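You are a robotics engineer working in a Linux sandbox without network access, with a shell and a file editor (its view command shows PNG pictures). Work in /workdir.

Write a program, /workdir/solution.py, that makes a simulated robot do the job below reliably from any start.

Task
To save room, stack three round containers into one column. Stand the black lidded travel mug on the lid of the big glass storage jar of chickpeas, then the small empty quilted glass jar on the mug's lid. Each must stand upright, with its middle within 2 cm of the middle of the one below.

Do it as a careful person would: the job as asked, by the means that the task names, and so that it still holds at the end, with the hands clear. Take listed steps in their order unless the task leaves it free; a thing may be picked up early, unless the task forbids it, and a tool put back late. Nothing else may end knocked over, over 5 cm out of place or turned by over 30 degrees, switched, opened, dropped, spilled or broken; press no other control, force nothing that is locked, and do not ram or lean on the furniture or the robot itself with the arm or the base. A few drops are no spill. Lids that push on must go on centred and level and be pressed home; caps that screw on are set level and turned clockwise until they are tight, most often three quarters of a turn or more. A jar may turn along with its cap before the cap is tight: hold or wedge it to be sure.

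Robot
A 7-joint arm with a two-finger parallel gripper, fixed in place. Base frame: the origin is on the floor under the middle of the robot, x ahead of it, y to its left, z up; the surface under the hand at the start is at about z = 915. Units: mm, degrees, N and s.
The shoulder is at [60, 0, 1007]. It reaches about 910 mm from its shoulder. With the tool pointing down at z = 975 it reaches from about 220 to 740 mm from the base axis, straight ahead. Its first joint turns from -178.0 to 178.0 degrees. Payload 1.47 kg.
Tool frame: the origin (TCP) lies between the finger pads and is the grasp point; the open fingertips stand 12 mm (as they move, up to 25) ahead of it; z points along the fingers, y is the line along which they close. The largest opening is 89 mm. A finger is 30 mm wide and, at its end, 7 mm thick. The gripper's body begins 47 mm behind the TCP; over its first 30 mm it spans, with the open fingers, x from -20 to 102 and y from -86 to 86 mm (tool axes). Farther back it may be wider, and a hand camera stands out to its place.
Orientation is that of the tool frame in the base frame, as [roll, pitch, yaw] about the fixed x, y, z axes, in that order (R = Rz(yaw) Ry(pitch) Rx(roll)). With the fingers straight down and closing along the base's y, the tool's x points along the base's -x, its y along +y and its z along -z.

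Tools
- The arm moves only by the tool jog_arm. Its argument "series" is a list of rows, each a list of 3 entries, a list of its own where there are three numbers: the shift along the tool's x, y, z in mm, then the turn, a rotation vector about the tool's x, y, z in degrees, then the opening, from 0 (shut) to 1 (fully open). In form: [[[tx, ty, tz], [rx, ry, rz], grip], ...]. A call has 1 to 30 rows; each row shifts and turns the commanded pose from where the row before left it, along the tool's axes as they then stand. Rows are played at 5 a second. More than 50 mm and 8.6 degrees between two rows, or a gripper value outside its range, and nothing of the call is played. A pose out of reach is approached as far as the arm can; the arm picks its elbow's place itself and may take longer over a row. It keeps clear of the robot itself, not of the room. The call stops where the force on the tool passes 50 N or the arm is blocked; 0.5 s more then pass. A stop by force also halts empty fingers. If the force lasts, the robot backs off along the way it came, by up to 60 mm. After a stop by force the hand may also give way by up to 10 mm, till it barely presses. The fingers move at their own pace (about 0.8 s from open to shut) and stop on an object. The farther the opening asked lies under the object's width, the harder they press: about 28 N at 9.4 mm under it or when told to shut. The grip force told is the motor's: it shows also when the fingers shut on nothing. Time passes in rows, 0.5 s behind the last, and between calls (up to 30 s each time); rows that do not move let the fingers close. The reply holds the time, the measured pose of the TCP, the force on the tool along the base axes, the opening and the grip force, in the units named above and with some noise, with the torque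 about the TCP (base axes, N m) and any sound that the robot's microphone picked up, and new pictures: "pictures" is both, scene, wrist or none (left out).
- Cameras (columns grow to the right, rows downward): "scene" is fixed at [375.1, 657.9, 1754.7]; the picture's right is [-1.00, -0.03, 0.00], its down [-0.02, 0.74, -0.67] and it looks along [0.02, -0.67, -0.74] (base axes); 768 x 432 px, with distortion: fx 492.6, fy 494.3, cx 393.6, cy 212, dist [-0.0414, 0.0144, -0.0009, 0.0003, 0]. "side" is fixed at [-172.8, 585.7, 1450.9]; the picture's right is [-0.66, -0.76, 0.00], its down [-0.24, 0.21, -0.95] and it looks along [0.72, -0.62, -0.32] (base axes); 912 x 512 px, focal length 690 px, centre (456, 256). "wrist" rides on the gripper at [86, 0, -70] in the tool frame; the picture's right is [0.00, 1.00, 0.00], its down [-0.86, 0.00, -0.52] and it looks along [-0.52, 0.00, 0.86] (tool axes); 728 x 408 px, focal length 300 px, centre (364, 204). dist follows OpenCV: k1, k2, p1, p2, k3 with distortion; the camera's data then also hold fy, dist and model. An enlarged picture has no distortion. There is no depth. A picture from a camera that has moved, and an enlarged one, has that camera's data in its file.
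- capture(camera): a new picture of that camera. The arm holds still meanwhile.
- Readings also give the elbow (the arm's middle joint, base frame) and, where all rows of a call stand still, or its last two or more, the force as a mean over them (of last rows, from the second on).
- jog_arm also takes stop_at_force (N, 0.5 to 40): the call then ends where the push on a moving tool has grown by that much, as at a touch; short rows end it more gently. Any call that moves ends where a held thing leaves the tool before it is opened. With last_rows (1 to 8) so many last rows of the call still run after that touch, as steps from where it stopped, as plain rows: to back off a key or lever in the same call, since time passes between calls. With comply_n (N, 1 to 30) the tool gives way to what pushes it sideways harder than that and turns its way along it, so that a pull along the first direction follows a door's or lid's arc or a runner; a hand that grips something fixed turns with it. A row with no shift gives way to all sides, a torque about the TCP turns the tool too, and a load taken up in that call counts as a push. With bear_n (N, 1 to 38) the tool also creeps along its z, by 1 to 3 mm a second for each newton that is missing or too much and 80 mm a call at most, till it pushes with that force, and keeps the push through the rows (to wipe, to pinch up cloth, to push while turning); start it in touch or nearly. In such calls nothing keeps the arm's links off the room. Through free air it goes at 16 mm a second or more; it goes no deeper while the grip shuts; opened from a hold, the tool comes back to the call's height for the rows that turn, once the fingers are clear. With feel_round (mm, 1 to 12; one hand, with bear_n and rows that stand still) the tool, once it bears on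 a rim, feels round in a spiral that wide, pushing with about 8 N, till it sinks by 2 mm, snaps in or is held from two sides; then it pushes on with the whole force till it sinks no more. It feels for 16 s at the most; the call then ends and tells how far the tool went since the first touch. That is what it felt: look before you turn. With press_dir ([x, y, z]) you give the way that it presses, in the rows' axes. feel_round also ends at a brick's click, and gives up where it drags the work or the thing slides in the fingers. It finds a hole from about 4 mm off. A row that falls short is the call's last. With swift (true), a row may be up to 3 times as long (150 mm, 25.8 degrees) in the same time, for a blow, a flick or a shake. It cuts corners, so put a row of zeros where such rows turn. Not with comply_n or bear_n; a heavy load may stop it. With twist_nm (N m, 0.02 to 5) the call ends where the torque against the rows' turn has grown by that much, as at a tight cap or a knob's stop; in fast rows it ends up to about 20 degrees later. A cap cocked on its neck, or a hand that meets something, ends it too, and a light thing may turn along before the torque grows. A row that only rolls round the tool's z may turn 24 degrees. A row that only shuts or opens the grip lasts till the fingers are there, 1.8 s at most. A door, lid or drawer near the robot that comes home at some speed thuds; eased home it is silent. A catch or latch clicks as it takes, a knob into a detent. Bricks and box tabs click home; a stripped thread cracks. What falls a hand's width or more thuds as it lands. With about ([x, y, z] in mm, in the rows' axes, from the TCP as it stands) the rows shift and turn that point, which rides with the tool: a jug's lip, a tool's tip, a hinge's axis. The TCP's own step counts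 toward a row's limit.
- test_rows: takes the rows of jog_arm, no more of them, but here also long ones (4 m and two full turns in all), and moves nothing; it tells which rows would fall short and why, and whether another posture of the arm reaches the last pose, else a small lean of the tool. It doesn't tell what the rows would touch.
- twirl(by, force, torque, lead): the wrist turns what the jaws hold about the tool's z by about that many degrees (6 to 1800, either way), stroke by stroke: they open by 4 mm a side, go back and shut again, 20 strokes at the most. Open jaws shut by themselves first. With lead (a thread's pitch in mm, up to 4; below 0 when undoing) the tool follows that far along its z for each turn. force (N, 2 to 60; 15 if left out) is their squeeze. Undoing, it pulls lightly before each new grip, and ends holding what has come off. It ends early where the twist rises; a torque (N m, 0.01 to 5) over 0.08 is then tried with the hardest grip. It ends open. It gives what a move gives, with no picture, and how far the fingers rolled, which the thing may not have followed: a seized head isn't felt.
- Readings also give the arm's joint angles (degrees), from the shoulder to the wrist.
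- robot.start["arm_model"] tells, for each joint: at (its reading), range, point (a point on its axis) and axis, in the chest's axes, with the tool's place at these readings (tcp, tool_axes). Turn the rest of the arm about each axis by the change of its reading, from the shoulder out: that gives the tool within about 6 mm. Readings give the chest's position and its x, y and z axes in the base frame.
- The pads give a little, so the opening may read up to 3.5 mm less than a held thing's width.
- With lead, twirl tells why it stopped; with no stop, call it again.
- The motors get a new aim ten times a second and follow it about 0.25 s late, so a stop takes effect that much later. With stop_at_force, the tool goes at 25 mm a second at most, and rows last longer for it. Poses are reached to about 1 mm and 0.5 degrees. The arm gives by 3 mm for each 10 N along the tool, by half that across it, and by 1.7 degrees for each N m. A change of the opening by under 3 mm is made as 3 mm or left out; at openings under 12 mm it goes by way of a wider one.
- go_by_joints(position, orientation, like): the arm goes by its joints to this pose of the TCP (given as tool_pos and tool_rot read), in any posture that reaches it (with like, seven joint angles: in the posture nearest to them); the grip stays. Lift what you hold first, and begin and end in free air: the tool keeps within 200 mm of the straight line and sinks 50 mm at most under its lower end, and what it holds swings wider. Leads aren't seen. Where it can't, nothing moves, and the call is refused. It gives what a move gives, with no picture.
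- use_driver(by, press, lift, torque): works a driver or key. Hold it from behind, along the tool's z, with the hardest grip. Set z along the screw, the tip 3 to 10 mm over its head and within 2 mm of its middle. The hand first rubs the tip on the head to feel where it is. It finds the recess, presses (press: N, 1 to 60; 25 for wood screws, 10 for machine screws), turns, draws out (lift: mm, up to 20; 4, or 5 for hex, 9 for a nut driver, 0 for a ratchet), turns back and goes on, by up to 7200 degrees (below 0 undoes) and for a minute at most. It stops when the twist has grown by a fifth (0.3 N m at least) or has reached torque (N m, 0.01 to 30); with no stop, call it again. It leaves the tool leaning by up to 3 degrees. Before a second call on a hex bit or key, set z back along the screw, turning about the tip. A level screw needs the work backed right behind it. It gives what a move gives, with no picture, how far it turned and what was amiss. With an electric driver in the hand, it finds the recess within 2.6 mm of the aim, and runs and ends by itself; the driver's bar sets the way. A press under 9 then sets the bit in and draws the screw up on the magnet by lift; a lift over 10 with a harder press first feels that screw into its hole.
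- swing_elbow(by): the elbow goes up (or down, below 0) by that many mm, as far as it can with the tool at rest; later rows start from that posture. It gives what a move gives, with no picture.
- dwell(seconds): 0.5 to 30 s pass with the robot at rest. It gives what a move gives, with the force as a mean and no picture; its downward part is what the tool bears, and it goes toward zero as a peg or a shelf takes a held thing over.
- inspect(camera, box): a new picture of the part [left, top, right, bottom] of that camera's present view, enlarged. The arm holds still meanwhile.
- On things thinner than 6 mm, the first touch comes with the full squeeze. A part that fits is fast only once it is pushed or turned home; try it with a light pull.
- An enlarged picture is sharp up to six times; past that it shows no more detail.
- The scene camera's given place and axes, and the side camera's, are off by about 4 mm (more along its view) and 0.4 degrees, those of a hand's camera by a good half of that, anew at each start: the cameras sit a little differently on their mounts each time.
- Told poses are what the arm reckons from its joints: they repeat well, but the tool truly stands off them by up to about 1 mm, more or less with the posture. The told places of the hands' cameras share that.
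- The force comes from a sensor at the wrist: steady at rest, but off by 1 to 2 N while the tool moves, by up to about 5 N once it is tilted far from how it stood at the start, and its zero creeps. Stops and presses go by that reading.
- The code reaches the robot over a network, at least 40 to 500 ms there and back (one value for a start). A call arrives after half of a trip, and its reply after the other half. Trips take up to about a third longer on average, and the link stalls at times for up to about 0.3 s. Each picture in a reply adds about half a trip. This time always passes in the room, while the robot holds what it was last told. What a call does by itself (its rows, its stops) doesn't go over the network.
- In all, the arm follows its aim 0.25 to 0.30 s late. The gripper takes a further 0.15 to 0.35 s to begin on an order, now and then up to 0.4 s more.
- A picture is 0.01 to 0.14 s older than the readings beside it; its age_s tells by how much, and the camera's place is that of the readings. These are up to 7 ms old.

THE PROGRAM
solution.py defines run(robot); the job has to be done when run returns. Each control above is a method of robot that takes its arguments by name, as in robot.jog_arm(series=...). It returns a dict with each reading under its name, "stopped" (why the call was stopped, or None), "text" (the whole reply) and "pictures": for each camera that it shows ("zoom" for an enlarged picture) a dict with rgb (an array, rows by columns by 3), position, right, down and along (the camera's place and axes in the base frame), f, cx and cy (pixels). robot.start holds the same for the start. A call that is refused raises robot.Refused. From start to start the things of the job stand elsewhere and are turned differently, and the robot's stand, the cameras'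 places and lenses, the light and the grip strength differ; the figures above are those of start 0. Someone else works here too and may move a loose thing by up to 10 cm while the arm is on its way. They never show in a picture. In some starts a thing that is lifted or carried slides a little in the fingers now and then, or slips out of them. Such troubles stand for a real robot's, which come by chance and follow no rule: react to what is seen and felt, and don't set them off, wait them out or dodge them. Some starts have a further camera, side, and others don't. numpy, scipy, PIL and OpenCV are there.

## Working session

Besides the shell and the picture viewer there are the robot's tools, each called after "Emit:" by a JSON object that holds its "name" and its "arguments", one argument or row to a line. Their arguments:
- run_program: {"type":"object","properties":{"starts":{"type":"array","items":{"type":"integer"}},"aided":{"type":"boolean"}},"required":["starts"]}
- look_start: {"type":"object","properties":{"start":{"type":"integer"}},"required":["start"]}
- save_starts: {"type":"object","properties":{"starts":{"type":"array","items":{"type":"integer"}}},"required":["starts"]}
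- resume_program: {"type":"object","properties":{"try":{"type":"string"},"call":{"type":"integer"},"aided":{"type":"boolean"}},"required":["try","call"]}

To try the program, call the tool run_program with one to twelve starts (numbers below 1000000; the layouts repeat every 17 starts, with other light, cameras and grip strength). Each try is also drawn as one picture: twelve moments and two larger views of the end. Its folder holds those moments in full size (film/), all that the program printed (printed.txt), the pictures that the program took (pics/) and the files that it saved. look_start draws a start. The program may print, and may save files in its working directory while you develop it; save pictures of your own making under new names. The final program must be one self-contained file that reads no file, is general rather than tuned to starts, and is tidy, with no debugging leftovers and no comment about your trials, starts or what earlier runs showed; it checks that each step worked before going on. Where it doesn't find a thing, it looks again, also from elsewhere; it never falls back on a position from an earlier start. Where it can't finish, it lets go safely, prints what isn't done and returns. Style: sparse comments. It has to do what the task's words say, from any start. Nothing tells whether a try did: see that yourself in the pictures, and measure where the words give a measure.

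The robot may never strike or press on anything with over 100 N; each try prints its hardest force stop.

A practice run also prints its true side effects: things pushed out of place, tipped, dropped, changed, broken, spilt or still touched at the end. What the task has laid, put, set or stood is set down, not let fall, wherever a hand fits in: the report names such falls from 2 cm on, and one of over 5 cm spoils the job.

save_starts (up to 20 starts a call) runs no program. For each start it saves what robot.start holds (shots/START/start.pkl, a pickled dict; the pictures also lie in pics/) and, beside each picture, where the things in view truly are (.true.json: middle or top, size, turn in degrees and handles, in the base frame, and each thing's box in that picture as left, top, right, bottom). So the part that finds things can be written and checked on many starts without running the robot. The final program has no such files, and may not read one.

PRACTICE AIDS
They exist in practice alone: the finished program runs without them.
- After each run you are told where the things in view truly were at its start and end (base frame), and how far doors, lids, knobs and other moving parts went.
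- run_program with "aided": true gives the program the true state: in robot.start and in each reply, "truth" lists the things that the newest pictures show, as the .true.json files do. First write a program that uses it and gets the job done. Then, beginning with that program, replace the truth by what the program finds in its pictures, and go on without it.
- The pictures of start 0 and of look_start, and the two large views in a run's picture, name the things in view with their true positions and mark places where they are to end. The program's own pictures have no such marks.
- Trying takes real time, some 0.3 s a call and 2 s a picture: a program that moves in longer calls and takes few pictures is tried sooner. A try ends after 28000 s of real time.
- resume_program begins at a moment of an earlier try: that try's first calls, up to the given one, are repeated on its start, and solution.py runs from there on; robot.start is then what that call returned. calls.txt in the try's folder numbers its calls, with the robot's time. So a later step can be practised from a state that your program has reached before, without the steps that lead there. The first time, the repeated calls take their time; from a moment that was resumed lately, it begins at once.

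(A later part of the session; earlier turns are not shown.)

View /workdir/runs/046_start203/film.png

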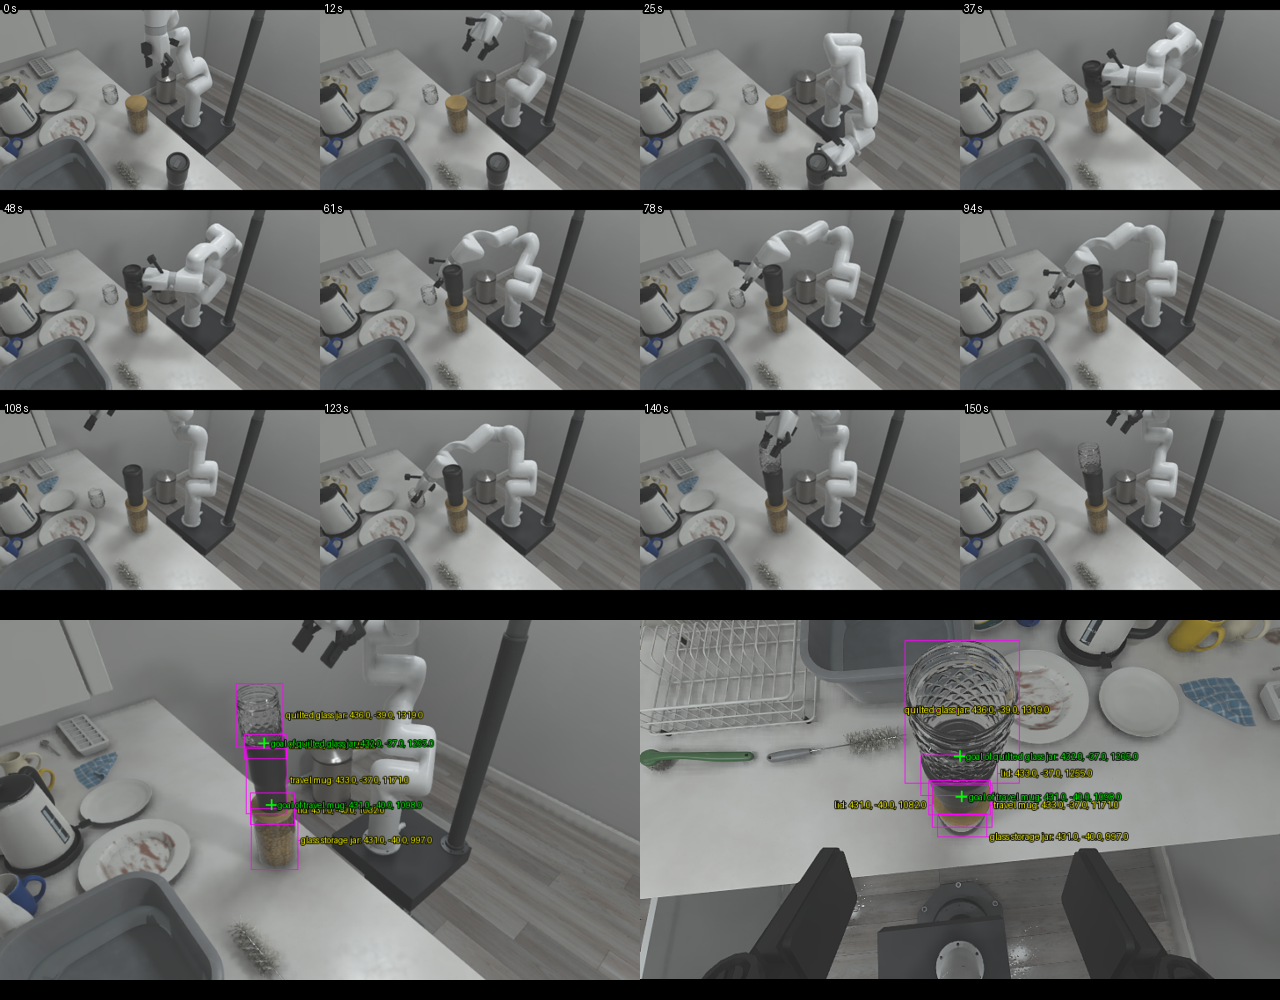

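Emit:
{"name": "run_program", "arguments": {
  "starts": [300,301,302,303,304,305,306,307,308,309,310,311],
  "aided": true
}}

```text
start 300: the program ran to its end; ended at 121 s after 58 calls; force stops 0; side effects: none; picture: runs/047_start300/film.png
truly, at the start (base frame, mm): travel mug middle [378.0, 351.0, 991.0], turned -128.0 degrees; glass storage jar middle [474.0, 53.0, 997.0], turned 100.0 degrees; quilted glass jar middle [499.0, -293.0, 964.0], turned 14.0 degrees; lid middle [378.0, 351.0, 1075.0], turned -128.0 degrees; lid middle [474.0, 53.0, 1082.0], turned 100.0 degrees
truly, at the end (base frame, mm): travel mug middle [475.0, 56.0, 1171.0], turned -168.0 degrees; glass storage jar middle [474.0, 53.0, 997.0], turned 100.0 degrees; quilted glass jar middle [476.0, 56.0, 1319.0], turned 55.0 degrees; lid middle [475.0, 56.0, 1255.0], turned -168.0 degrees; lid middle [474.0, 53.0, 1082.0], turned 100.0 degrees
truly, parts that move: top drawer slides from 0 (shut) to 575 (open) mm: 0 at the start, 0 to 0 on the way, 0 at the end; kettle switch turns from 0 (shut) to 14 (open) degrees: 0 at the start, 0 to 0 on the way, 0 at the end; kettle lid turns from 0 (shut) to 82 (open) degrees: -0 at the start, -0 to -0 on the way, -0 at the end
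Done: the travel mug stands on the storage jar, 3 mm off its middle.
Done: the quilted jar stands on the travel mug, 1 mm off its middle.

start 301: the program ran to its end; ended at 112 s after 69 calls; force stops 0; side effects: none; picture: runs/047_start301/film.png
truly, at the start (base frame, mm): travel mug middle [408.0, 273.0, 991.0], turned -103.0 degrees; glass storage jar middle [430.0, 129.0, 997.0], turned -65.0 degrees; quilted glass jar middle [443.0, -132.0, 964.0], turned 151.0 degrees; lid middle [430.0, 129.0, 1082.0], turned -65.0 degrees; lid middle [408.0, 273.0, 1075.0], turned -103.0 degrees
truly, at the end (base frame, mm): travel mug middle [431.0, 129.0, 1171.0], turned -118.0 degrees; glass storage jar middle [430.0, 129.0, 997.0], turned -65.0 degrees; quilted glass jar middle [431.0, 127.0, 1319.0], turned -166.0 degrees; lid middle [431.0, 129.0, 1255.0], turned -118.0 degrees; lid middle [430.0, 129.0, 1082.0], turned -65.0 degrees
truly, parts that move: top drawer slides from 0 (shut) to 575 (open) mm: 0 at the start, 0 to 0 on the way, 0 at the end; kettle switch turns from 0 (shut) to 14 (open) degrees: 0 at the start, 0 to 0 on the way, 0 at the end; wall cupboard light button slides from 0 (shut) to 2 (open) mm: -0 at the start, -0 to -0 on the way, -0 at the end
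The quilted jar: it is no longer where it was seen.
Done: the travel mug stands on the storage jar, 2 mm off its middle.
Done: the quilted jar stands on the travel mug, 1 mm off its middle.

start 302: the program ran to its end; ended at 154 s after 80 calls; force stops 0; side effects: none; picture: runs/047_start302/film.png
truly, at the start (base frame, mm): travel mug middle [424.0, 248.0, 991.0], turned 24.0 degrees; glass storage jar middle [651.0, -41.0, 997.0], turned 12.0 degrees; quilted glass jar middle [413.0, -51.0, 964.0], turned 151.0 degrees; lid middle [424.0, 248.0, 1075.0], turned 24.0 degrees; lid middle [651.0, -41.0, 1082.0], turned 12.0 degrees
truly, at the end (base frame, mm): travel mug middle [651.0, -38.0, 1171.0], turned 8.0 degrees; glass storage jar middle [651.0, -41.0, 997.0], turned 12.0 degrees; quilted glass jar middle [654.0, -38.0, 1319.0], turned 99.0 degrees; lid middle [651.0, -38.0, 1255.0], turned 8.0 degrees
truly, parts that move: top drawer slides from 0 (shut) to 575 (open) mm: 0 at the start, 0 to 0 on the way, 0 at the end; spray bottle trigger turns from 0 (shut) to 20 (open) degrees: -0 at the start, -0 to -0 on the way, -0 at the end
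The quilted jar: it slid in the fingers.
Done: the travel mug stands on the storage jar, 4 mm off its middle.
Done: the quilted jar stands on the travel mug, 3 mm off its middle.

start 303: the program ran to its end; ended at 109 s after 60 calls; force stops 0; side effects: none; picture: runs/047_start303/film.png
truly, at the start (base frame, mm): travel mug middle [517.0, 187.0, 991.0], turned 44.0 degrees; glass storage jar middle [669.0, 2.0, 997.0], turned 152.0 degrees; quilted glass jar middle [548.0, -189.0, 964.0], turned 132.0 degrees; lid middle [517.0, 187.0, 1075.0], turned 44.0 degrees; lid middle [669.0, 2.0, 1082.0], turned 152.0 degrees
truly, at the end (base frame, mm): travel mug middle [666.0, 2.0, 1171.0], turned 40.0 degrees; glass storage jar middle [669.0, 2.0, 997.0], turned 152.0 degrees; quilted glass jar middle [670.0, -1.0, 1319.0], turned 154.0 degrees; lid middle [666.0, 2.0, 1255.0], turned 40.0 degrees
truly, parts that move: top drawer slides from 0 (shut) to 575 (open) mm: 0 at the start, 0 to 0 on the way, 0 at the end; spray bottle trigger turns from 0 (shut) to 20 (open) degrees: -0 at the start, -0 to -0 on the way, -0 at the end; kettle switch turns from 0 (shut) to 14 (open) degrees: 0 at the start, 0 to 0 on the way, 0 at the end
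Done: the travel mug stands on the storage jar, 4 mm off its middle.
Done: the quilted jar stands on the travel mug, 4 mm off its middle.

start 304: the program ran to its end; ended at 108 s after 59 calls; force stops 0; side effects: none; picture: runs/047_start304/film.png
truly, at the start (base frame, mm): travel mug middle [499.0, 372.0, 991.0], turned -7.0 degrees; glass storage jar middle [435.0, 37.0, 997.0], turned -160.0 degrees; quilted glass jar middle [413.0, -117.0, 964.0], turned -26.0 degrees; lid middle [499.0, 372.0, 1075.0], turned -7.0 degrees; lid middle [435.0, 37.0, 1082.0], turned -160.0 degrees
truly, at the end (base frame, mm): travel mug middle [435.0, 39.0, 1171.0], turned -51.0 degrees; glass storage jar middle [435.0, 37.0, 997.0], turned -160.0 degrees; quilted glass jar middle [436.0, 37.0, 1319.0], turned -46.0 degrees; lid middle [435.0, 39.0, 1255.0], turned -51.0 degrees; lid middle [435.0, 37.0, 1082.0], turned -160.0 degrees
truly, parts that move: top drawer slides from 0 (shut) to 575 (open) mm: 0 at the start, 0 to 0 on the way, 0 at the end
Done: the travel mug stands on the storage jar, 2 mm off its middle.
Done: the quilted jar stands on the travel mug, 1 mm off its middle.

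start 305: the program ran to its end; ended at 114 s after 59 calls; force stops 0; side effects: none; picture: runs/047_start305/film.png
truly, at the start (base frame, mm): travel mug middle [500.0, 307.0, 991.0], turned 109.0 degrees; glass storage jar middle [431.0, -40.0, 997.0], turned -159.0 degrees; quilted glass jar middle [431.0, -316.0, 964.0], turned 63.0 degrees; lid middle [500.0, 307.0, 1075.0], turned 109.0 degrees; lid middle [431.0, -40.0, 1082.0], turned -159.0 degrees
truly, at the end (base frame, mm): travel mug middle [433.0, -38.0, 1171.0], turned 64.0 degrees; glass storage jar middle [431.0, -40.0, 997.0], turned -159.0 degrees; quilted glass jar middle [435.0, -39.0, 1319.0], turned 97.0 degrees; lid middle [433.0, -38.0, 1255.0], turned 64.0 degrees; lid middle [431.0, -40.0, 1082.0], turned -159.0 degrees
truly, parts that move: kettle switch turns from 0 (shut) to 14 (open) degrees: 0 at the start, 0 to 0 on the way, 0 at the end
Done: the travel mug stands on the storage jar, 3 mm off its middle.
Done: the quilted jar stands on the travel mug, 3 mm off its middle.

start 306: the program ran to its end; ended at 100 s after 58 calls; force stops 0; side effects: none; picture: runs/047_start306/film.png
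truly, at the start (base frame, mm): travel mug middle [501.0, 308.0, 991.0], turned -121.0 degrees; glass storage jar middle [486.0, 68.0, 997.0], turned 149.0 degrees; quilted glass jar middle [497.0, -121.0, 964.0], turned 165.0 degrees; lid middle [501.0, 308.0, 1075.0], turned -121.0 degrees; lid middle [486.0, 68.0, 1082.0], turned 149.0 degrees
truly, at the end (base frame, mm): travel mug middle [486.0, 66.0, 1171.0], turned -153.0 degrees; glass storage jar middle [486.0, 68.0, 997.0], turned 149.0 degrees; quilted glass jar middle [487.0, 63.0, 1319.0], turned -172.0 degrees; lid middle [486.0, 66.0, 1255.0], turned -153.0 degrees; lid middle [486.0, 68.0, 1082.0], turned 149.0 degrees
truly, parts that move: kettle switch turns from 0 (shut) to 14 (open) degrees: 0 at the start, 0 to 0 on the way, 0 at the end
Done: the travel mug stands on the storage jar, 3 mm off its middle.
Done: the quilted jar stands on the travel mug, 1 mm off its middle.

start 307: the program ran to its end; ended at 100 s after 58 calls; force stops 0; side effects: none; picture: runs/047_start307/film.png
truly, at the start (base frame, mm): travel mug middle [458.0, 302.0, 991.0], turned -15.0 degrees; glass storage jar middle [593.0, -13.0, 997.0], turned 20.0 degrees; quilted glass jar middle [518.0, -335.0, 964.0], turned 13.0 degrees; lid middle [458.0, 302.0, 1075.0], turned -15.0 degrees; lid middle [593.0, -13.0, 1082.0], turned 20.0 degrees
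truly, at the end (base frame, mm): travel mug middle [593.0, -15.0, 1171.0], turned -38.0 degrees; glass storage jar middle [593.0, -13.0, 997.0], turned 20.0 degrees; quilted glass jar middle [593.0, -14.0, 1319.0], turned 49.0 degrees; lid middle [593.0, -15.0, 1255.0], turned -38.0 degrees; lid middle [593.0, -13.0, 1082.0], turned 20.0 degrees
truly, parts that move: top drawer slides from 0 (shut) to 575 (open) mm: 0 at the start, 0 to 0 on the way, 0 at the end; kettle switch turns from 0 (shut) to 14 (open) degrees: 0 at the start, 0 to 0 on the way, 0 at the end
Done: the travel mug stands on the storage jar, 3 mm off its middle.
Done: the quilted jar stands on the travel mug, 1 mm off its middle.

start 308: the program ran to its end; ended at 129 s after 72 calls; force stops 0; side effects: none; picture: runs/047_start308/film.png
truly, at the start (base frame, mm): travel mug middle [516.0, 251.0, 991.0], turned 30.0 degrees; glass storage jar middle [510.0, -57.0, 997.0], turned -81.0 degrees; quilted glass jar middle [611.0, -388.0, 964.0], turned -70.0 degrees; lid middle [510.0, -57.0, 1082.0], turned -81.0 degrees; lid middle [516.0, 251.0, 1075.0], turned 30.0 degrees
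truly, at the end (base frame, mm): travel mug middle [510.0, -51.0, 1171.0], turned -4.0 degrees; glass storage jar middle [510.0, -57.0, 997.0], turned -81.0 degrees; quilted glass jar middle [513.0, -51.0, 1319.0], turned -58.0 degrees; lid middle [510.0, -51.0, 1255.0], turned -4.0 degrees; lid middle [510.0, -57.0, 1082.0], turned -81.0 degrees
truly, parts that move: top drawer slides from 0 (shut) to 575 (open) mm: 0 at the start, 0 to 0 on the way, 0 at the end; kettle switch turns from 0 (shut) to 14 (open) degrees: 0 at the start, 0 to 0 on the way, 0 at the end; kettle lid turns from 0 (shut) to 82 (open) degrees: -0 at the start, -0 to -0 on the way, -0 at the end; wall cupboard light button slides from 0 (shut) to 2 (open) mm: -0 at the start, -0 to -0 on the way, -0 at the end
The quilted jar: it is no longer where it was seen.
Done: the travel mug stands on the storage jar, 3 mm off its middle.
Done: the quilted jar stands on the travel mug, 2 mm off its middle.

start 309: the program ran to its end; ended at 109 s after 57 calls; force stops 0; side effects: none; picture: runs/047_start309/film.png
truly, at the start (base frame, mm): travel mug middle [559.0, 124.0, 991.0], turned -19.0 degrees; glass storage jar middle [528.0, -43.0, 997.0], turned -8.0 degrees; quilted glass jar middle [472.0, -397.0, 964.0], turned -117.0 degrees; lid middle [559.0, 124.0, 1075.0], turned -19.0 degrees; lid middle [528.0, -43.0, 1082.0], turned -8.0 degrees
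truly, at the end (base frame, mm): travel mug middle [530.0, -42.0, 1171.0], turned -35.0 degrees; glass storage jar middle [528.0, -43.0, 997.0], turned -8.0 degrees; quilted glass jar middle [530.0, -44.0, 1319.0], turned -81.0 degrees; lid middle [530.0, -42.0, 1255.0], turned -35.0 degrees; lid middle [528.0, -43.0, 1082.0], turned -8.0 degrees
truly, parts that move: kettle switch turns from 0 (shut) to 14 (open) degrees: 0 at the start, 0 to 0 on the way, 0 at the end
Done: the travel mug stands on the storage jar, 2 mm off its middle.
Done: the quilted jar stands on the travel mug, 0 mm off its middle.

start 310: the program ran to its end; ended at 111 s after 60 calls; force stops 0; side effects: none; picture: runs/047_start310/film.png
truly, at the start (base frame, mm): travel mug middle [429.0, 263.0, 991.0], turned -79.0 degrees; glass storage jar middle [583.0, 47.0, 997.0], turned 124.0 degrees; quilted glass jar middle [498.0, -154.0, 964.0], turned 127.0 degrees; lid middle [583.0, 47.0, 1082.0], turned 124.0 degrees
truly, at the end (base frame, mm): travel mug middle [582.0, 49.0, 1171.0], turned -89.0 degrees; glass storage jar middle [583.0, 47.0, 997.0], turned 124.0 degrees; quilted glass jar middle [584.0, 48.0, 1319.0], turned 152.0 degrees; lid middle [582.0, 49.0, 1255.0], turned -89.0 degrees; lid middle [583.0, 47.0, 1082.0], turned 124.0 degrees
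truly, parts that move: spray bottle trigger turns from 0 (shut) to 20 (open) degrees: -0 at the start, -0 to -0 on the way, -0 at the end; kettle switch turns from 0 (shut) to 14 (open) degrees: 0 at the start, 0 to 0 on the way, 0 at the end
Done: the travel mug stands on the storage jar, 1 mm off its middle.
Done: the quilted jar stands on the travel mug, 1 mm off its middle.

start 311: the program ran to its end; ended at 117 s after 73 calls; force stops 0; side effects: none; picture: runs/047_start311/film.png
truly, at the start (base frame, mm): travel mug middle [365.0, 62.0, 991.0], turned 145.0 degrees; glass storage jar middle [514.0, -97.0, 997.0], turned 84.0 degrees; quilted glass jar middle [390.0, -331.0, 964.0], turned 50.0 degrees; lid middle [365.0, 62.0, 1075.0], turned 145.0 degrees; lid middle [514.0, -97.0, 1082.0], turned 84.0 degrees
truly, at the end (base frame, mm): travel mug middle [517.0, -97.0, 1171.0], turned 147.0 degrees; glass storage jar middle [514.0, -97.0, 997.0], turned 84.0 degrees; quilted glass jar middle [517.0, -98.0, 1319.0], turned 89.0 degrees; lid middle [517.0, -97.0, 1255.0], turned 147.0 degrees; lid middle [514.0, -97.0, 1082.0], turned 84.0 degrees
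truly, parts that move: kettle switch turns from 0 (shut) to 14 (open) degrees: 0 at the start, 0 to 0 on the way, 0 at the end
The quilted jar: it is no longer where it was seen.
Done: the travel mug stands on the storage jar, 1 mm off its middle.
Done: the quilted jar stands on the travel mug, 0 mm off its middle.
```

Emit:
{"name": "run_program", "arguments": {
  "starts": [312,313,314,315,316,317,318,319,320,321,322,323],
  "aided": true
}}

```text
start 312: the program ran to its end; ended at 106 s after 59 calls; force stops 0; side effects: none; picture: runs/048_start312/film.png
truly, at the start (base frame, mm): travel mug middle [399.0, 237.0, 991.0], turned 5.0 degrees; glass storage jar middle [462.0, 13.0, 997.0], turned -161.0 degrees; quilted glass jar middle [415.0, -412.0, 964.0], turned -103.0 degrees; lid middle [462.0, 13.0, 1082.0], turned -161.0 degrees
truly, at the end (base frame, mm): travel mug middle [462.0, 14.0, 1171.0], turned -18.0 degrees; glass storage jar middle [462.0, 13.0, 997.0], turned -161.0 degrees; quilted glass jar middle [463.0, 14.0, 1319.0], turned -52.0 degrees; lid middle [462.0, 14.0, 1255.0], turned -18.0 degrees; lid middle [462.0, 13.0, 1082.0], turned -161.0 degrees
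truly, parts that move: top drawer slides from 0 (shut) to 575 (open) mm: 0 at the start, 0 to 0 on the way, 0 at the end; kettle switch turns from 0 (shut) to 14 (open) degrees: 0 at the start, 0 to 0 on the way, 0 at the end
Done: the travel mug stands on the storage jar, 2 mm off its middle.
Done: the quilted jar stands on the travel mug, 2 mm off its middle.

start 313: the program ran to its end; ended at 154 s after 85 calls; force stops 0; side effects: none; picture: runs/048_start313/film.png
truly, at the start (base frame, mm): travel mug middle [502.0, 175.0, 991.0], turned -6.0 degrees; glass storage jar middle [528.0, -10.0, 997.0], turned -3.0 degrees; quilted glass jar middle [546.0, -212.0, 964.0], turned 140.0 degrees; lid middle [528.0, -10.0, 1082.0], turned -3.0 degrees; lid middle [502.0, 175.0, 1075.0], turned -6.0 degrees
truly, at the end (base frame, mm): travel mug middle [527.0, -10.0, 1171.0], turned -14.0 degrees; glass storage jar middle [528.0, -10.0, 997.0], turned -3.0 degrees; quilted glass jar middle [527.0, -12.0, 1319.0], turned 121.0 degrees; lid middle [527.0, -10.0, 1255.0], turned -14.0 degrees; lid middle [528.0, -10.0, 1082.0], turned -3.0 degrees
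truly, parts that move: kettle switch turns from 0 (shut) to 14 (open) degrees: 0 at the start, 0 to 0 on the way, 0 at the end; spray bottle trigger turns from 0 (shut) to 20 (open) degrees: -0 at the start, -0 to -0 on the way, -0 at the end
The quilted jar: it is no longer where it was seen.
The quilted jar: it slipped out of the fingers.
Done: the travel mug stands on the storage jar, 3 mm off its middle.
Done: the quilted jar stands on the travel mug, 0 mm off its middle.

start 314: the program ran to its end; ended at 105 s after 59 calls; force stops 0; side effects: none; picture: runs/048_start314/film.png
truly, at the start (base frame, mm): travel mug middle [474.0, 105.0, 991.0], turned 2.0 degrees; glass storage jar middle [481.0, -10.0, 997.0], turned -6.0 degrees; quilted glass jar middle [590.0, -217.0, 964.0], turned 167.0 degrees; lid middle [481.0, -10.0, 1082.0], turned -6.0 degrees; lid middle [474.0, 105.0, 1075.0], turned 2.0 degrees
truly, at the end (base frame, mm): travel mug middle [481.0, -10.0, 1171.0], turned -9.0 degrees; glass storage jar middle [481.0, -10.0, 997.0], turned -6.0 degrees; quilted glass jar middle [481.0, -11.0, 1319.0], turned -173.0 degrees; lid middle [481.0, -10.0, 1255.0], turned -9.0 degrees; lid middle [481.0, -10.0, 1082.0], turned -6.0 degrees
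truly, parts that move: kettle switch turns from 0 (shut) to 14 (open) degrees: 0 at the start, 0 to 0 on the way, 0 at the end; kettle lid turns from 0 (shut) to 82 (open) degrees: -0 at the start, -0 to -0 on the way, -0 at the end
Done: the travel mug stands on the storage jar, 2 mm off its middle.
Done: the quilted jar stands on the travel mug, 0 mm off its middle.

start 315: the program ran to its end; ended at 124 s after 59 calls; force stops 0; side effects: none; picture: runs/048_start315/film.png
truly, at the start (base frame, mm): travel mug middle [469.0, 242.0, 991.0], turned 126.0 degrees; glass storage jar middle [509.0, 73.0, 997.0], turned -155.0 degrees; quilted glass jar middle [451.0, -171.0, 964.0], turned -76.0 degrees; lid middle [509.0, 73.0, 1082.0], turned -155.0 degrees; lid middle [469.0, 242.0, 1075.0], turned 126.0 degrees
truly, at the end (base frame, mm): travel mug middle [513.0, 72.0, 1171.0], turned 104.0 degrees; glass storage jar middle [509.0, 73.0, 997.0], turned -155.0 degrees; quilted glass jar middle [512.0, 73.0, 1319.0], turned -43.0 degrees; lid middle [513.0, 72.0, 1255.0], turned 104.0 degrees; lid middle [509.0, 73.0, 1082.0], turned -155.0 degrees
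truly, parts that move: top drawer slides from 0 (shut) to 575 (open) mm: 0 at the start, 0 to 0 on the way, 0 at the end
Done: the travel mug stands on the storage jar, 1 mm off its middle.
Done: the quilted jar stands on the travel mug, 2 mm off its middle.

start 316: the program ran to its end; ended at 102 s after 58 calls; force stops 0; side effects: none; picture: runs/048_start316/film.png
truly, at the start (base frame, mm): travel mug middle [472.0, 342.0, 991.0], turned 127.0 degrees; glass storage jar middle [542.0, 113.0, 997.0], turned 179.0 degrees; quilted glass jar middle [554.0, -4.0, 964.0], turned -80.0 degrees; lid middle [472.0, 342.0, 1075.0], turned 127.0 degrees
truly, at the end (base frame, mm): travel mug middle [538.0, 113.0, 1171.0], turned 111.0 degrees; glass storage jar middle [542.0, 113.0, 997.0], turned 179.0 degrees; quilted glass jar middle [543.0, 113.0, 1319.0], turned -116.0 degrees; lid middle [538.0, 113.0, 1255.0], turned 111.0 degrees; lid middle [542.0, 113.0, 1082.0], turned 179.0 degrees
truly, parts that move: top drawer slides from 0 (shut) to 575 (open) mm: 0 at the start, 0 to 0 on the way, 0 at the end
Done: the travel mug stands on the storage jar, 4 mm off its middle.
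Done: the quilted jar stands on the travel mug, 4 mm off its middle.

start 317: the program ran to its end; ended at 100 s after 59 calls; force stops 0; side effects: none; picture: runs/048_start317/film.png
truly, at the start (base frame, mm): travel mug middle [378.0, 351.0, 991.0], turned -128.0 degrees; glass storage jar middle [474.0, 53.0, 997.0], turned 100.0 degrees; quilted glass jar middle [499.0, -293.0, 964.0], turned 14.0 degrees; lid middle [474.0, 53.0, 1082.0], turned 100.0 degrees; lid middle [378.0, 351.0, 1075.0], turned -128.0 degrees
truly, at the end (base frame, mm): travel mug middle [473.0, 56.0, 1171.0], turned -167.0 degrees; glass storage jar middle [474.0, 53.0, 997.0], turned 100.0 degrees; quilted glass jar middle [474.0, 56.0, 1319.0], turned 59.0 degrees; lid middle [473.0, 56.0, 1255.0], turned -167.0 degrees; lid middle [474.0, 53.0, 1082.0], turned 100.0 degrees
truly, parts that move: top drawer slides from 0 (shut) to 575 (open) mm: 0 at the start, 0 to 0 on the way, 0 at the end; kettle switch turns from 0 (shut) to 14 (open) degrees: 0 at the start, 0 to 0 on the way, 0 at the end; kettle lid turns from 0 (shut) to 82 (open) degrees: -0 at the start, -0 to -0 on the way, -0 at the end
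Done: the travel mug stands on the storage jar, 5 mm off its middle.
Done: the quilted jar stands on the travel mug, 1 mm off its middle.

start 318: the program ran to its end; ended at 115 s after 72 calls; force stops 0; side effects: none; picture: runs/048_start318/film.png
truly, at the start (base frame, mm): travel mug middle [408.0, 273.0, 991.0], turned -103.0 degrees; glass storage jar middle [430.0, 129.0, 997.0], turned -65.0 degrees; quilted glass jar middle [443.0, -132.0, 964.0], turned 151.0 degrees; lid middle [408.0, 273.0, 1075.0], turned -103.0 degrees; lid middle [430.0, 129.0, 1082.0], turned -65.0 degrees
truly, at the end (base frame, mm): travel mug middle [430.0, 133.0, 1171.0], turned -117.0 degrees; glass storage jar middle [430.0, 129.0, 997.0], turned -65.0 degrees; quilted glass jar middle [431.0, 131.0, 1319.0], turned 178.0 degrees; lid middle [430.0, 133.0, 1255.0], turned -117.0 degrees; lid middle [430.0, 129.0, 1082.0], turned -65.0 degrees
The quilted jar: it is no longer where it was seen.
Done: the travel mug stands on the storage jar, 1 mm off its middle.
Done: the quilted jar stands on the travel mug, 1 mm off its middle.

start 319: the program ran to its end; ended at 128 s after 59 calls; force stops 0; side effects: none; picture: runs/048_start319/film.png
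truly, at the start (base frame, mm): travel mug middle [424.0, 248.0, 991.0], turned 24.0 degrees; glass storage jar middle [651.0, -41.0, 997.0], turned 12.0 degrees; quilted glass jar middle [413.0, -51.0, 964.0], turned 151.0 degrees; lid middle [424.0, 248.0, 1075.0], turned 24.0 degrees; lid middle [651.0, -41.0, 1082.0], turned 12.0 degrees
truly, at the end (base frame, mm): travel mug middle [650.0, -39.0, 1171.0], turned 6.0 degrees; glass storage jar middle [651.0, -41.0, 997.0], turned 12.0 degrees; quilted glass jar middle [649.0, -39.0, 1319.0], turned 100.0 degrees; lid middle [650.0, -39.0, 1255.0], turned 6.0 degrees
truly, parts that move: spray bottle trigger turns from 0 (shut) to 20 (open) degrees: -0 at the start, -0 to -0 on the way, -0 at the end
Done: the travel mug stands on the storage jar, 4 mm off its middle.
Done: the quilted jar stands on the travel mug, 2 mm off its middle.

start 320: the program ran to its end; ended at 106 s after 61 calls; force stops 0; side effects: none; picture: runs/048_start320/film.png
truly, at the start (base frame, mm): travel mug middle [517.0, 187.0, 991.0], turned 44.0 degrees; glass storage jar middle [669.0, 2.0, 997.0], turned 152.0 degrees; quilted glass jar middle [548.0, -189.0, 964.0], turned 132.0 degrees; lid middle [517.0, 187.0, 1075.0], turned 44.0 degrees; lid middle [669.0, 2.0, 1082.0], turned 152.0 degrees
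truly, at the end (base frame, mm): travel mug middle [667.0, 4.0, 1171.0], turned 37.0 degrees; glass storage jar middle [669.0, 2.0, 997.0], turned 152.0 degrees; quilted glass jar middle [667.0, 3.0, 1319.0], turned 153.0 degrees; lid middle [667.0, 4.0, 1255.0], turned 37.0 degrees
truly, parts that move: spray bottle trigger turns from 0 (shut) to 20 (open) degrees: -0 at the start, -0 to -0 on the way, -0 at the end; kettle switch turns from 0 (shut) to 14 (open) degrees: 0 at the start, 0 to 0 on the way, 0 at the end
Done: the travel mug stands on the storage jar, 2 mm off its middle.
Done: the quilted jar stands on the travel mug, 2 mm off its middle.

start 321: the program ran to its end; ended at 112 s after 68 calls; force stops 0; side effects: none; picture: runs/048_start321/film.png
truly, at the start (base frame, mm): travel mug middle [499.0, 372.0, 991.0], turned -7.0 degrees; glass storage jar middle [435.0, 37.0, 997.0], turned -160.0 degrees; quilted glass jar middle [413.0, -117.0, 964.0], turned -26.0 degrees; lid middle [499.0, 372.0, 1075.0], turned -7.0 degrees; lid middle [435.0, 37.0, 1082.0], turned -160.0 degrees
truly, at the end (base frame, mm): travel mug middle [436.0, 38.0, 1171.0], turned -63.0 degrees; glass storage jar middle [435.0, 37.0, 997.0], turned -160.0 degrees; quilted glass jar middle [438.0, 35.0, 1319.0], turned 4.0 degrees; lid middle [436.0, 38.0, 1255.0], turned -63.0 degrees; lid middle [435.0, 37.0, 1082.0], turned -160.0 degrees
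truly, parts that move: top drawer slides from 0 (shut) to 575 (open) mm: 0 at the start, 0 to 0 on the way, 0 at the end
The quilted jar: it is no longer where it was seen.
Done: the travel mug stands on the storage jar, 2 mm off its middle.
Done: the quilted jar stands on the travel mug, 1 mm off its middle.

start 322: the program ran to its end; ended at 99 s after 57 calls; force stops 0; side effects: none; picture: runs/048_start322/film.png
truly, at the start (base frame, mm): travel mug middle [500.0, 307.0, 991.0], turned 109.0 degrees; glass storage jar middle [431.0, -40.0, 997.0], turned -159.0 degrees; quilted glass jar middle [431.0, -316.0, 964.0], turned 63.0 degrees; lid middle [431.0, -40.0, 1082.0], turned -159.0 degrees; lid middle [500.0, 307.0, 1075.0], turned 109.0 degrees
truly, at the end (base frame, mm): travel mug middle [431.0, -33.0, 1171.0], turned 63.0 degrees; glass storage jar middle [431.0, -40.0, 997.0], turned -159.0 degrees; quilted glass jar middle [432.0, -34.0, 1319.0], turned 98.0 degrees; lid middle [431.0, -33.0, 1255.0], turned 63.0 degrees; lid middle [431.0, -40.0, 1082.0], turned -159.0 degrees
truly, parts that move: kettle switch turns from 0 (shut) to 14 (open) degrees: 0 at the start, 0 to 0 on the way, 0 at the end
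Done: the travel mug stands on the storage jar, 3 mm off its middle.
Done: the quilted jar stands on the travel mug, 1 mm off its middle.

start 323: the program ran to its end; ended at 104 s after 59 calls; force stops 0; side effects: none; picture: runs/048_start323/film.png
truly, at the start (base frame, mm): travel mug middle [501.0, 308.0, 991.0], turned -121.0 degrees; glass storage jar middle [486.0, 68.0, 997.0], turned 149.0 degrees; quilted glass jar middle [497.0, -121.0, 964.0], turned 165.0 degrees; lid middle [486.0, 68.0, 1082.0], turned 149.0 degrees; lid middle [501.0, 308.0, 1075.0], turned -121.0 degrees
truly, at the end (base frame, mm): travel mug middle [488.0, 69.0, 1171.0], turned -154.0 degrees; glass storage jar middle [486.0, 68.0, 997.0], turned 149.0 degrees; quilted glass jar middle [488.0, 68.0, 1319.0], turned -171.0 degrees; lid middle [488.0, 69.0, 1255.0], turned -154.0 degrees; lid middle [486.0, 68.0, 1082.0], turned 149.0 degrees
truly, parts that move: kettle switch turns from 0 (shut) to 14 (open) degrees: 0 at the start, 0 to 0 on the way, 0 at the end
Done: the travel mug stands on the storage jar, 3 mm off its middle.
Done: the quilted jar stands on the travel mug, 1 mm off its middle.
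```

Emit:
{"name": "run_program", "arguments": {
  "starts": [324,325,326,327,328,329,330,331,332,333,334,335],
  "aided": true
}}

```text
start 324: the program ran to its end; ended at 104 s after 58 calls; force stops 0; side effects: none; picture: runs/049_start324/film.png
truly, at the start (base frame, mm): travel mug middle [458.0, 302.0, 991.0], turned -15.0 degrees; glass storage jar middle [593.0, -13.0, 997.0], turned 20.0 degrees; quilted glass jar middle [518.0, -335.0, 964.0], turned 13.0 degrees; lid middle [593.0, -13.0, 1082.0], turned 20.0 degrees
truly, at the end (base frame, mm): travel mug middle [594.0, -13.0, 1171.0], turned -37.0 degrees; glass storage jar middle [593.0, -13.0, 997.0], turned 20.0 degrees; quilted glass jar middle [595.0, -13.0, 1319.0], turned 50.0 degrees; lid middle [594.0, -13.0, 1255.0], turned -37.0 degrees; lid middle [593.0, -13.0, 1082.0], turned 20.0 degrees
truly, parts that move: top drawer slides from 0 (shut) to 575 (open) mm: 0 at the start, 0 to 0 on the way, 0 at the end
Done: the travel mug stands on the storage jar, 2 mm off its middle.
Done: the quilted jar stands on the travel mug, 2 mm off its middle.

start 325: the program ran to its end; ended at 147 s after 71 calls; force stops 0; side effects: none; picture: runs/049_start325/film.png
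truly, at the start (base frame, mm): travel mug middle [516.0, 251.0, 991.0], turned 31.0 degrees; glass storage jar middle [510.0, -57.0, 997.0], turned -81.0 degrees; quilted glass jar middle [611.0, -388.0, 964.0], turned -70.0 degrees; lid middle [510.0, -57.0, 1082.0], turned -81.0 degrees; lid middle [516.0, 251.0, 1075.0], turned 31.0 degrees
truly, at the end (base frame, mm): travel mug middle [510.0, -56.0, 1171.0], turned -8.0 degrees; glass storage jar middle [510.0, -57.0, 997.0], turned -81.0 degrees; quilted glass jar middle [510.0, -57.0, 1319.0], turned -34.0 degrees; lid middle [510.0, -56.0, 1255.0], turned -8.0 degrees; lid middle [510.0, -57.0, 1082.0], turned -81.0 degrees
truly, parts that move: top drawer slides from 0 (shut) to 575 (open) mm: 0 at the start, 0 to 0 on the way, 0 at the end; kettle switch turns from 0 (shut) to 14 (open) degrees: 0 at the start, 0 to 0 on the way, 0 at the end; kettle lid turns from 0 (shut) to 82 (open) degrees: -0 at the start, -0 to -0 on the way, -0 at the end
Done: the travel mug stands on the storage jar, 2 mm off its middle.
Done: the quilted jar stands on the travel mug, 1 mm off its middle.

start 326: the program ran to its end; ended at 102 s after 58 calls; force stops 0; side effects: none; picture: runs/049_start326/film.png
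truly, at the start (base frame, mm): travel mug middle [559.0, 124.0, 991.0], turned -19.0 degrees; glass storage jar middle [528.0, -43.0, 997.0], turned -8.0 degrees; quilted glass jar middle [472.0, -397.0, 964.0], turned -117.0 degrees; lid middle [528.0, -43.0, 1082.0], turned -8.0 degrees; lid middle [559.0, 124.0, 1075.0], turned -19.0 degrees
truly, at the end (base frame, mm): travel mug middle [526.0, -41.0, 1171.0], turned -28.0 degrees; glass storage jar middle [528.0, -43.0, 997.0], turned -8.0 degrees; quilted glass jar middle [526.0, -45.0, 1319.0], turned -79.0 degrees; lid middle [526.0, -41.0, 1255.0], turned -28.0 degrees; lid middle [528.0, -43.0, 1082.0], turned -8.0 degrees
truly, parts that move: kettle switch turns from 0 (shut) to 14 (open) degrees: 0 at the start, 0 to 0 on the way, 0 at the end
Done: the travel mug stands on the storage jar, 2 mm off its middle.
Done: the quilted jar stands on the travel mug, 1 mm off its middle.

start 327: the program ran to its end; ended at 104 s after 60 calls; force stops 0; side effects: none; picture: runs/049_start327/film.png
truly, at the start (base frame, mm): travel mug middle [429.0, 263.0, 991.0], turned -79.0 degrees; glass storage jar middle [583.0, 47.0, 997.0], turned 124.0 degrees; quilted glass jar middle [498.0, -154.0, 964.0], turned 127.0 degrees; lid middle [429.0, 263.0, 1075.0], turned -79.0 degrees; lid middle [583.0, 47.0, 1082.0], turned 124.0 degrees
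truly, at the end (base frame, mm): travel mug middle [582.0, 48.0, 1171.0], turned -94.0 degrees; glass storage jar middle [583.0, 47.0, 997.0], turned 124.0 degrees; quilted glass jar middle [583.0, 48.0, 1319.0], turned 155.0 degrees; lid middle [582.0, 48.0, 1255.0], turned -94.0 degrees; lid middle [583.0, 47.0, 1082.0], turned 124.0 degrees
truly, parts that move: spray bottle trigger turns from 0 (shut) to 20 (open) degrees: -0 at the start, -0 to -0 on the way, -0 at the end; kettle switch turns from 0 (shut) to 14 (open) degrees: 0 at the start, 0 to 0 on the way, 0 at the end
Done: the travel mug stands on the storage jar, 3 mm off its middle.
Done: the quilted jar stands on the travel mug, 2 mm off its middle.

start 328: the program ran to its end; ended at 214 s after 117 calls; force stops 0; side effects: none; picture: runs/049_start328/film.png
truly, at the start (base frame, mm): travel mug middle [365.0, 62.0, 991.0], turned 146.0 degrees; glass storage jar middle [514.0, -97.0, 997.0], turned 84.0 degrees; quilted glass jar middle [390.0, -331.0, 964.0], turned 50.0 degrees; lid middle [514.0, -97.0, 1082.0], turned 84.0 degrees; lid middle [365.0, 62.0, 1075.0], turned 146.0 degrees
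truly, at the end (base frame, mm): travel mug middle [511.0, -88.0, 1171.0], turned 149.0 degrees; glass storage jar middle [514.0, -97.0, 997.0], turned 84.0 degrees; quilted glass jar middle [511.0, -88.0, 1319.0], turned -171.0 degrees; lid middle [511.0, -88.0, 1255.0], turned 149.0 degrees; lid middle [514.0, -97.0, 1082.0], turned 84.0 degrees
truly, parts that move: kettle switch turns from 0 (shut) to 14 (open) degrees: 0 at the start, 0 to 0 on the way, 0 at the end
The quilted jar: it slipped out of the fingers.
The quilted jar: it slipped out of the fingers.
The quilted jar: it slipped out of the fingers.
Done: the travel mug stands on the storage jar, 8 mm off its middle.
Done: the quilted jar stands on the travel mug, 1 mm off its middle.

start 329: the program ran to its end; ended at 116 s after 72 calls; force stops 0; side effects: none; picture: runs/049_start329/film.png
truly, at the start (base frame, mm): travel mug middle [399.0, 237.0, 991.0], turned 5.0 degrees; glass storage jar middle [462.0, 13.0, 997.0], turned -161.0 degrees; quilted glass jar middle [415.0, -412.0, 964.0], turned -103.0 degrees; lid middle [399.0, 237.0, 1075.0], turned 5.0 degrees; lid middle [462.0, 13.0, 1082.0], turned -161.0 degrees
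truly, at the end (base frame, mm): travel mug middle [464.0, 15.0, 1171.0], turned -18.0 degrees; glass storage jar middle [462.0, 13.0, 997.0], turned -161.0 degrees; quilted glass jar middle [465.0, 14.0, 1319.0], turned -48.0 degrees; lid middle [464.0, 15.0, 1255.0], turned -18.0 degrees; lid middle [462.0, 13.0, 1082.0], turned -161.0 degrees
truly, parts that move: top drawer slides from 0 (shut) to 575 (open) mm: 0 at the start, 0 to 0 on the way, 0 at the end; kettle switch turns from 0 (shut) to 14 (open) degrees: 0 at the start, 0 to 0 on the way, 0 at the end
The quilted jar: it is no longer where it was seen.
Done: the travel mug stands on the storage jar, 1 mm off its middle.
Done: the quilted jar stands on the travel mug, 0 mm off its middle.

start 330: the program ran to its end; ended at 109 s after 58 calls; force stops 0; side effects: none; picture: runs/049_start330/film.png
truly, at the start (base frame, mm): travel mug middle [502.0, 175.0, 991.0], turned -6.0 degrees; glass storage jar middle [528.0, -10.0, 997.0], turned -3.0 degrees; quilted glass jar middle [546.0, -212.0, 964.0], turned 140.0 degrees; lid middle [528.0, -10.0, 1082.0], turned -3.0 degrees
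truly, at the end (base frame, mm): travel mug middle [526.0, -7.0, 1171.0], turned -10.0 degrees; glass storage jar middle [528.0, -10.0, 997.0], turned -3.0 degrees; quilted glass jar middle [527.0, -9.0, 1319.0], turned 157.0 degrees; lid middle [526.0, -7.0, 1255.0], turned -10.0 degrees; lid middle [528.0, -10.0, 1082.0], turned -3.0 degrees
truly, parts that move: kettle switch turns from 0 (shut) to 14 (open) degrees: 0 at the start, 0 to 0 on the way, 0 at the end
Done: the travel mug stands on the storage jar, 4 mm off its middle.
Done: the quilted jar stands on the travel mug, 1 mm off its middle.

start 331: the program ran to its end; ended at 122 s after 71 calls; force stops 0; side effects: none; picture: runs/049_start331/film.png
truly, at the start (base frame, mm): travel mug middle [474.0, 105.0, 991.0], turned 2.0 degrees; glass storage jar middle [481.0, -10.0, 997.0], turned -6.0 degrees; quilted glass jar middle [590.0, -217.0, 964.0], turned 167.0 degrees; lid middle [474.0, 105.0, 1075.0], turned 2.0 degrees; lid middle [481.0, -10.0, 1082.0], turned -6.0 degrees
truly, at the end (base frame, mm): travel mug middle [483.0, -10.0, 1171.0], turned -15.0 degrees; glass storage jar middle [481.0, -10.0, 997.0], turned -6.0 degrees; quilted glass jar middle [485.0, -11.0, 1319.0], turned 153.0 degrees; lid middle [483.0, -10.0, 1255.0], turned -15.0 degrees; lid middle [481.0, -10.0, 1082.0], turned -6.0 degrees
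truly, parts that move: kettle switch turns from 0 (shut) to 14 (open) degrees: 0 at the start, 0 to 0 on the way, 0 at the end
The quilted jar: it is no longer where it was seen.
Done: the travel mug stands on the storage jar, 2 mm off its middle.
Done: the quilted jar stands on the travel mug, 2 mm off its middle.

start 332: the program ran to its end; ended at 118 s after 70 calls; force stops 0; side effects: none; picture: runs/049_start332/film.png
truly, at the start (base frame, mm): travel mug middle [469.0, 242.0, 991.0], turned 126.0 degrees; glass storage jar middle [509.0, 73.0, 997.0], turned -155.0 degrees; quilted glass jar middle [451.0, -171.0, 964.0], turned -76.0 degrees; lid middle [509.0, 73.0, 1082.0], turned -155.0 degrees; lid middle [469.0, 242.0, 1075.0], turned 126.0 degrees
truly, at the end (base frame, mm): travel mug middle [511.0, 72.0, 1171.0], turned 99.0 degrees; glass storage jar middle [509.0, 73.0, 997.0], turned -155.0 degrees; quilted glass jar middle [511.0, 70.0, 1319.0], turned -42.0 degrees; lid middle [511.0, 72.0, 1255.0], turned 99.0 degrees; lid middle [509.0, 73.0, 1082.0], turned -155.0 degrees
The quilted jar: it is no longer where it was seen.
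Done: the travel mug stands on the storage jar, 2 mm off its middle.
Done: the quilted jar stands on the travel mug, 0 mm off its middle.

start 333: the program ran to its end; ended at 105 s after 61 calls; force stops 0; side effects: none; picture: runs/049_start333/film.png
truly, at the start (base frame, mm): travel mug middle [472.0, 342.0, 991.0], turned 127.0 degrees; glass storage jar middle [542.0, 113.0, 997.0], turned 179.0 degrees; quilted glass jar middle [554.0, -4.0, 964.0], turned -80.0 degrees; lid middle [472.0, 342.0, 1075.0], turned 127.0 degrees
truly, at the end (base frame, mm): travel mug middle [543.0, 115.0, 1171.0], turned 111.0 degrees; glass storage jar middle [542.0, 113.0, 997.0], turned 179.0 degrees; quilted glass jar middle [544.0, 116.0, 1319.0], turned -121.0 degrees; lid middle [543.0, 115.0, 1255.0], turned 111.0 degrees; lid middle [542.0, 113.0, 1082.0], turned 179.0 degrees
Done: the travel mug stands on the storage jar, 3 mm off its middle.
Done: the quilted jar stands on the travel mug, 1 mm off its middle.

start 334: the program ran to its end; ended at 112 s after 59 calls; force stops 0; side effects: none; picture: runs/049_start334/film.png
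truly, at the start (base frame, mm): travel mug middle [378.0, 351.0, 991.0], turned -128.0 degrees; glass storage jar middle [474.0, 53.0, 997.0], turned 100.0 degrees; quilted glass jar middle [499.0, -293.0, 964.0], turned 14.0 degrees; lid middle [378.0, 351.0, 1075.0], turned -128.0 degrees; lid middle [474.0, 53.0, 1082.0], turned 100.0 degrees
truly, at the end (base frame, mm): travel mug middle [473.0, 54.0, 1171.0], turned -167.0 degrees; glass storage jar middle [474.0, 53.0, 997.0], turned 100.0 degrees; quilted glass jar middle [477.0, 52.0, 1319.0], turned 58.0 degrees; lid middle [473.0, 54.0, 1255.0], turned -167.0 degrees; lid middle [474.0, 53.0, 1082.0], turned 100.0 degrees
truly, parts that move: top drawer slides from 0 (shut) to 575 (open) mm: 0 at the start, 0 to 0 on the way, 0 at the end; kettle switch turns from 0 (shut) to 14 (open) degrees: 0 at the start, 0 to 0 on the way, 0 at the end; kettle lid turns from 0 (shut) to 82 (open) degrees: -0 at the start, -0 to -0 on the way, -0 at the end
Done: the travel mug stands on the storage jar, 4 mm off its middle.
Done: the quilted jar stands on the travel mug, 3 mm off its middle.

start 335: the program ran to its end; ended at 100 s after 60 calls; force stops 0; side effects: none; picture: runs/049_start335/film.png
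truly, at the start (base frame, mm): travel mug middle [408.0, 273.0, 991.0], turned -103.0 degrees; glass storage jar middle [430.0, 129.0, 997.0], turned -65.0 degrees; quilted glass jar middle [443.0, -132.0, 964.0], turned 151.0 degrees; lid middle [430.0, 129.0, 1082.0], turned -65.0 degrees; lid middle [408.0, 273.0, 1075.0], turned -103.0 degrees
truly, at the end (base frame, mm): travel mug middle [429.0, 132.0, 1171.0], turned -122.0 degrees; glass storage jar middle [430.0, 129.0, 997.0], turned -65.0 degrees; quilted glass jar middle [427.0, 133.0, 1319.0], turned -163.0 degrees; lid middle [429.0, 132.0, 1255.0], turned -122.0 degrees; lid middle [430.0, 129.0, 1082.0], turned -65.0 degrees
Done: the travel mug stands on the storage jar, 1 mm off its middle.
Done: the quilted jar stands on the travel mug, 2 mm off its middle.
```

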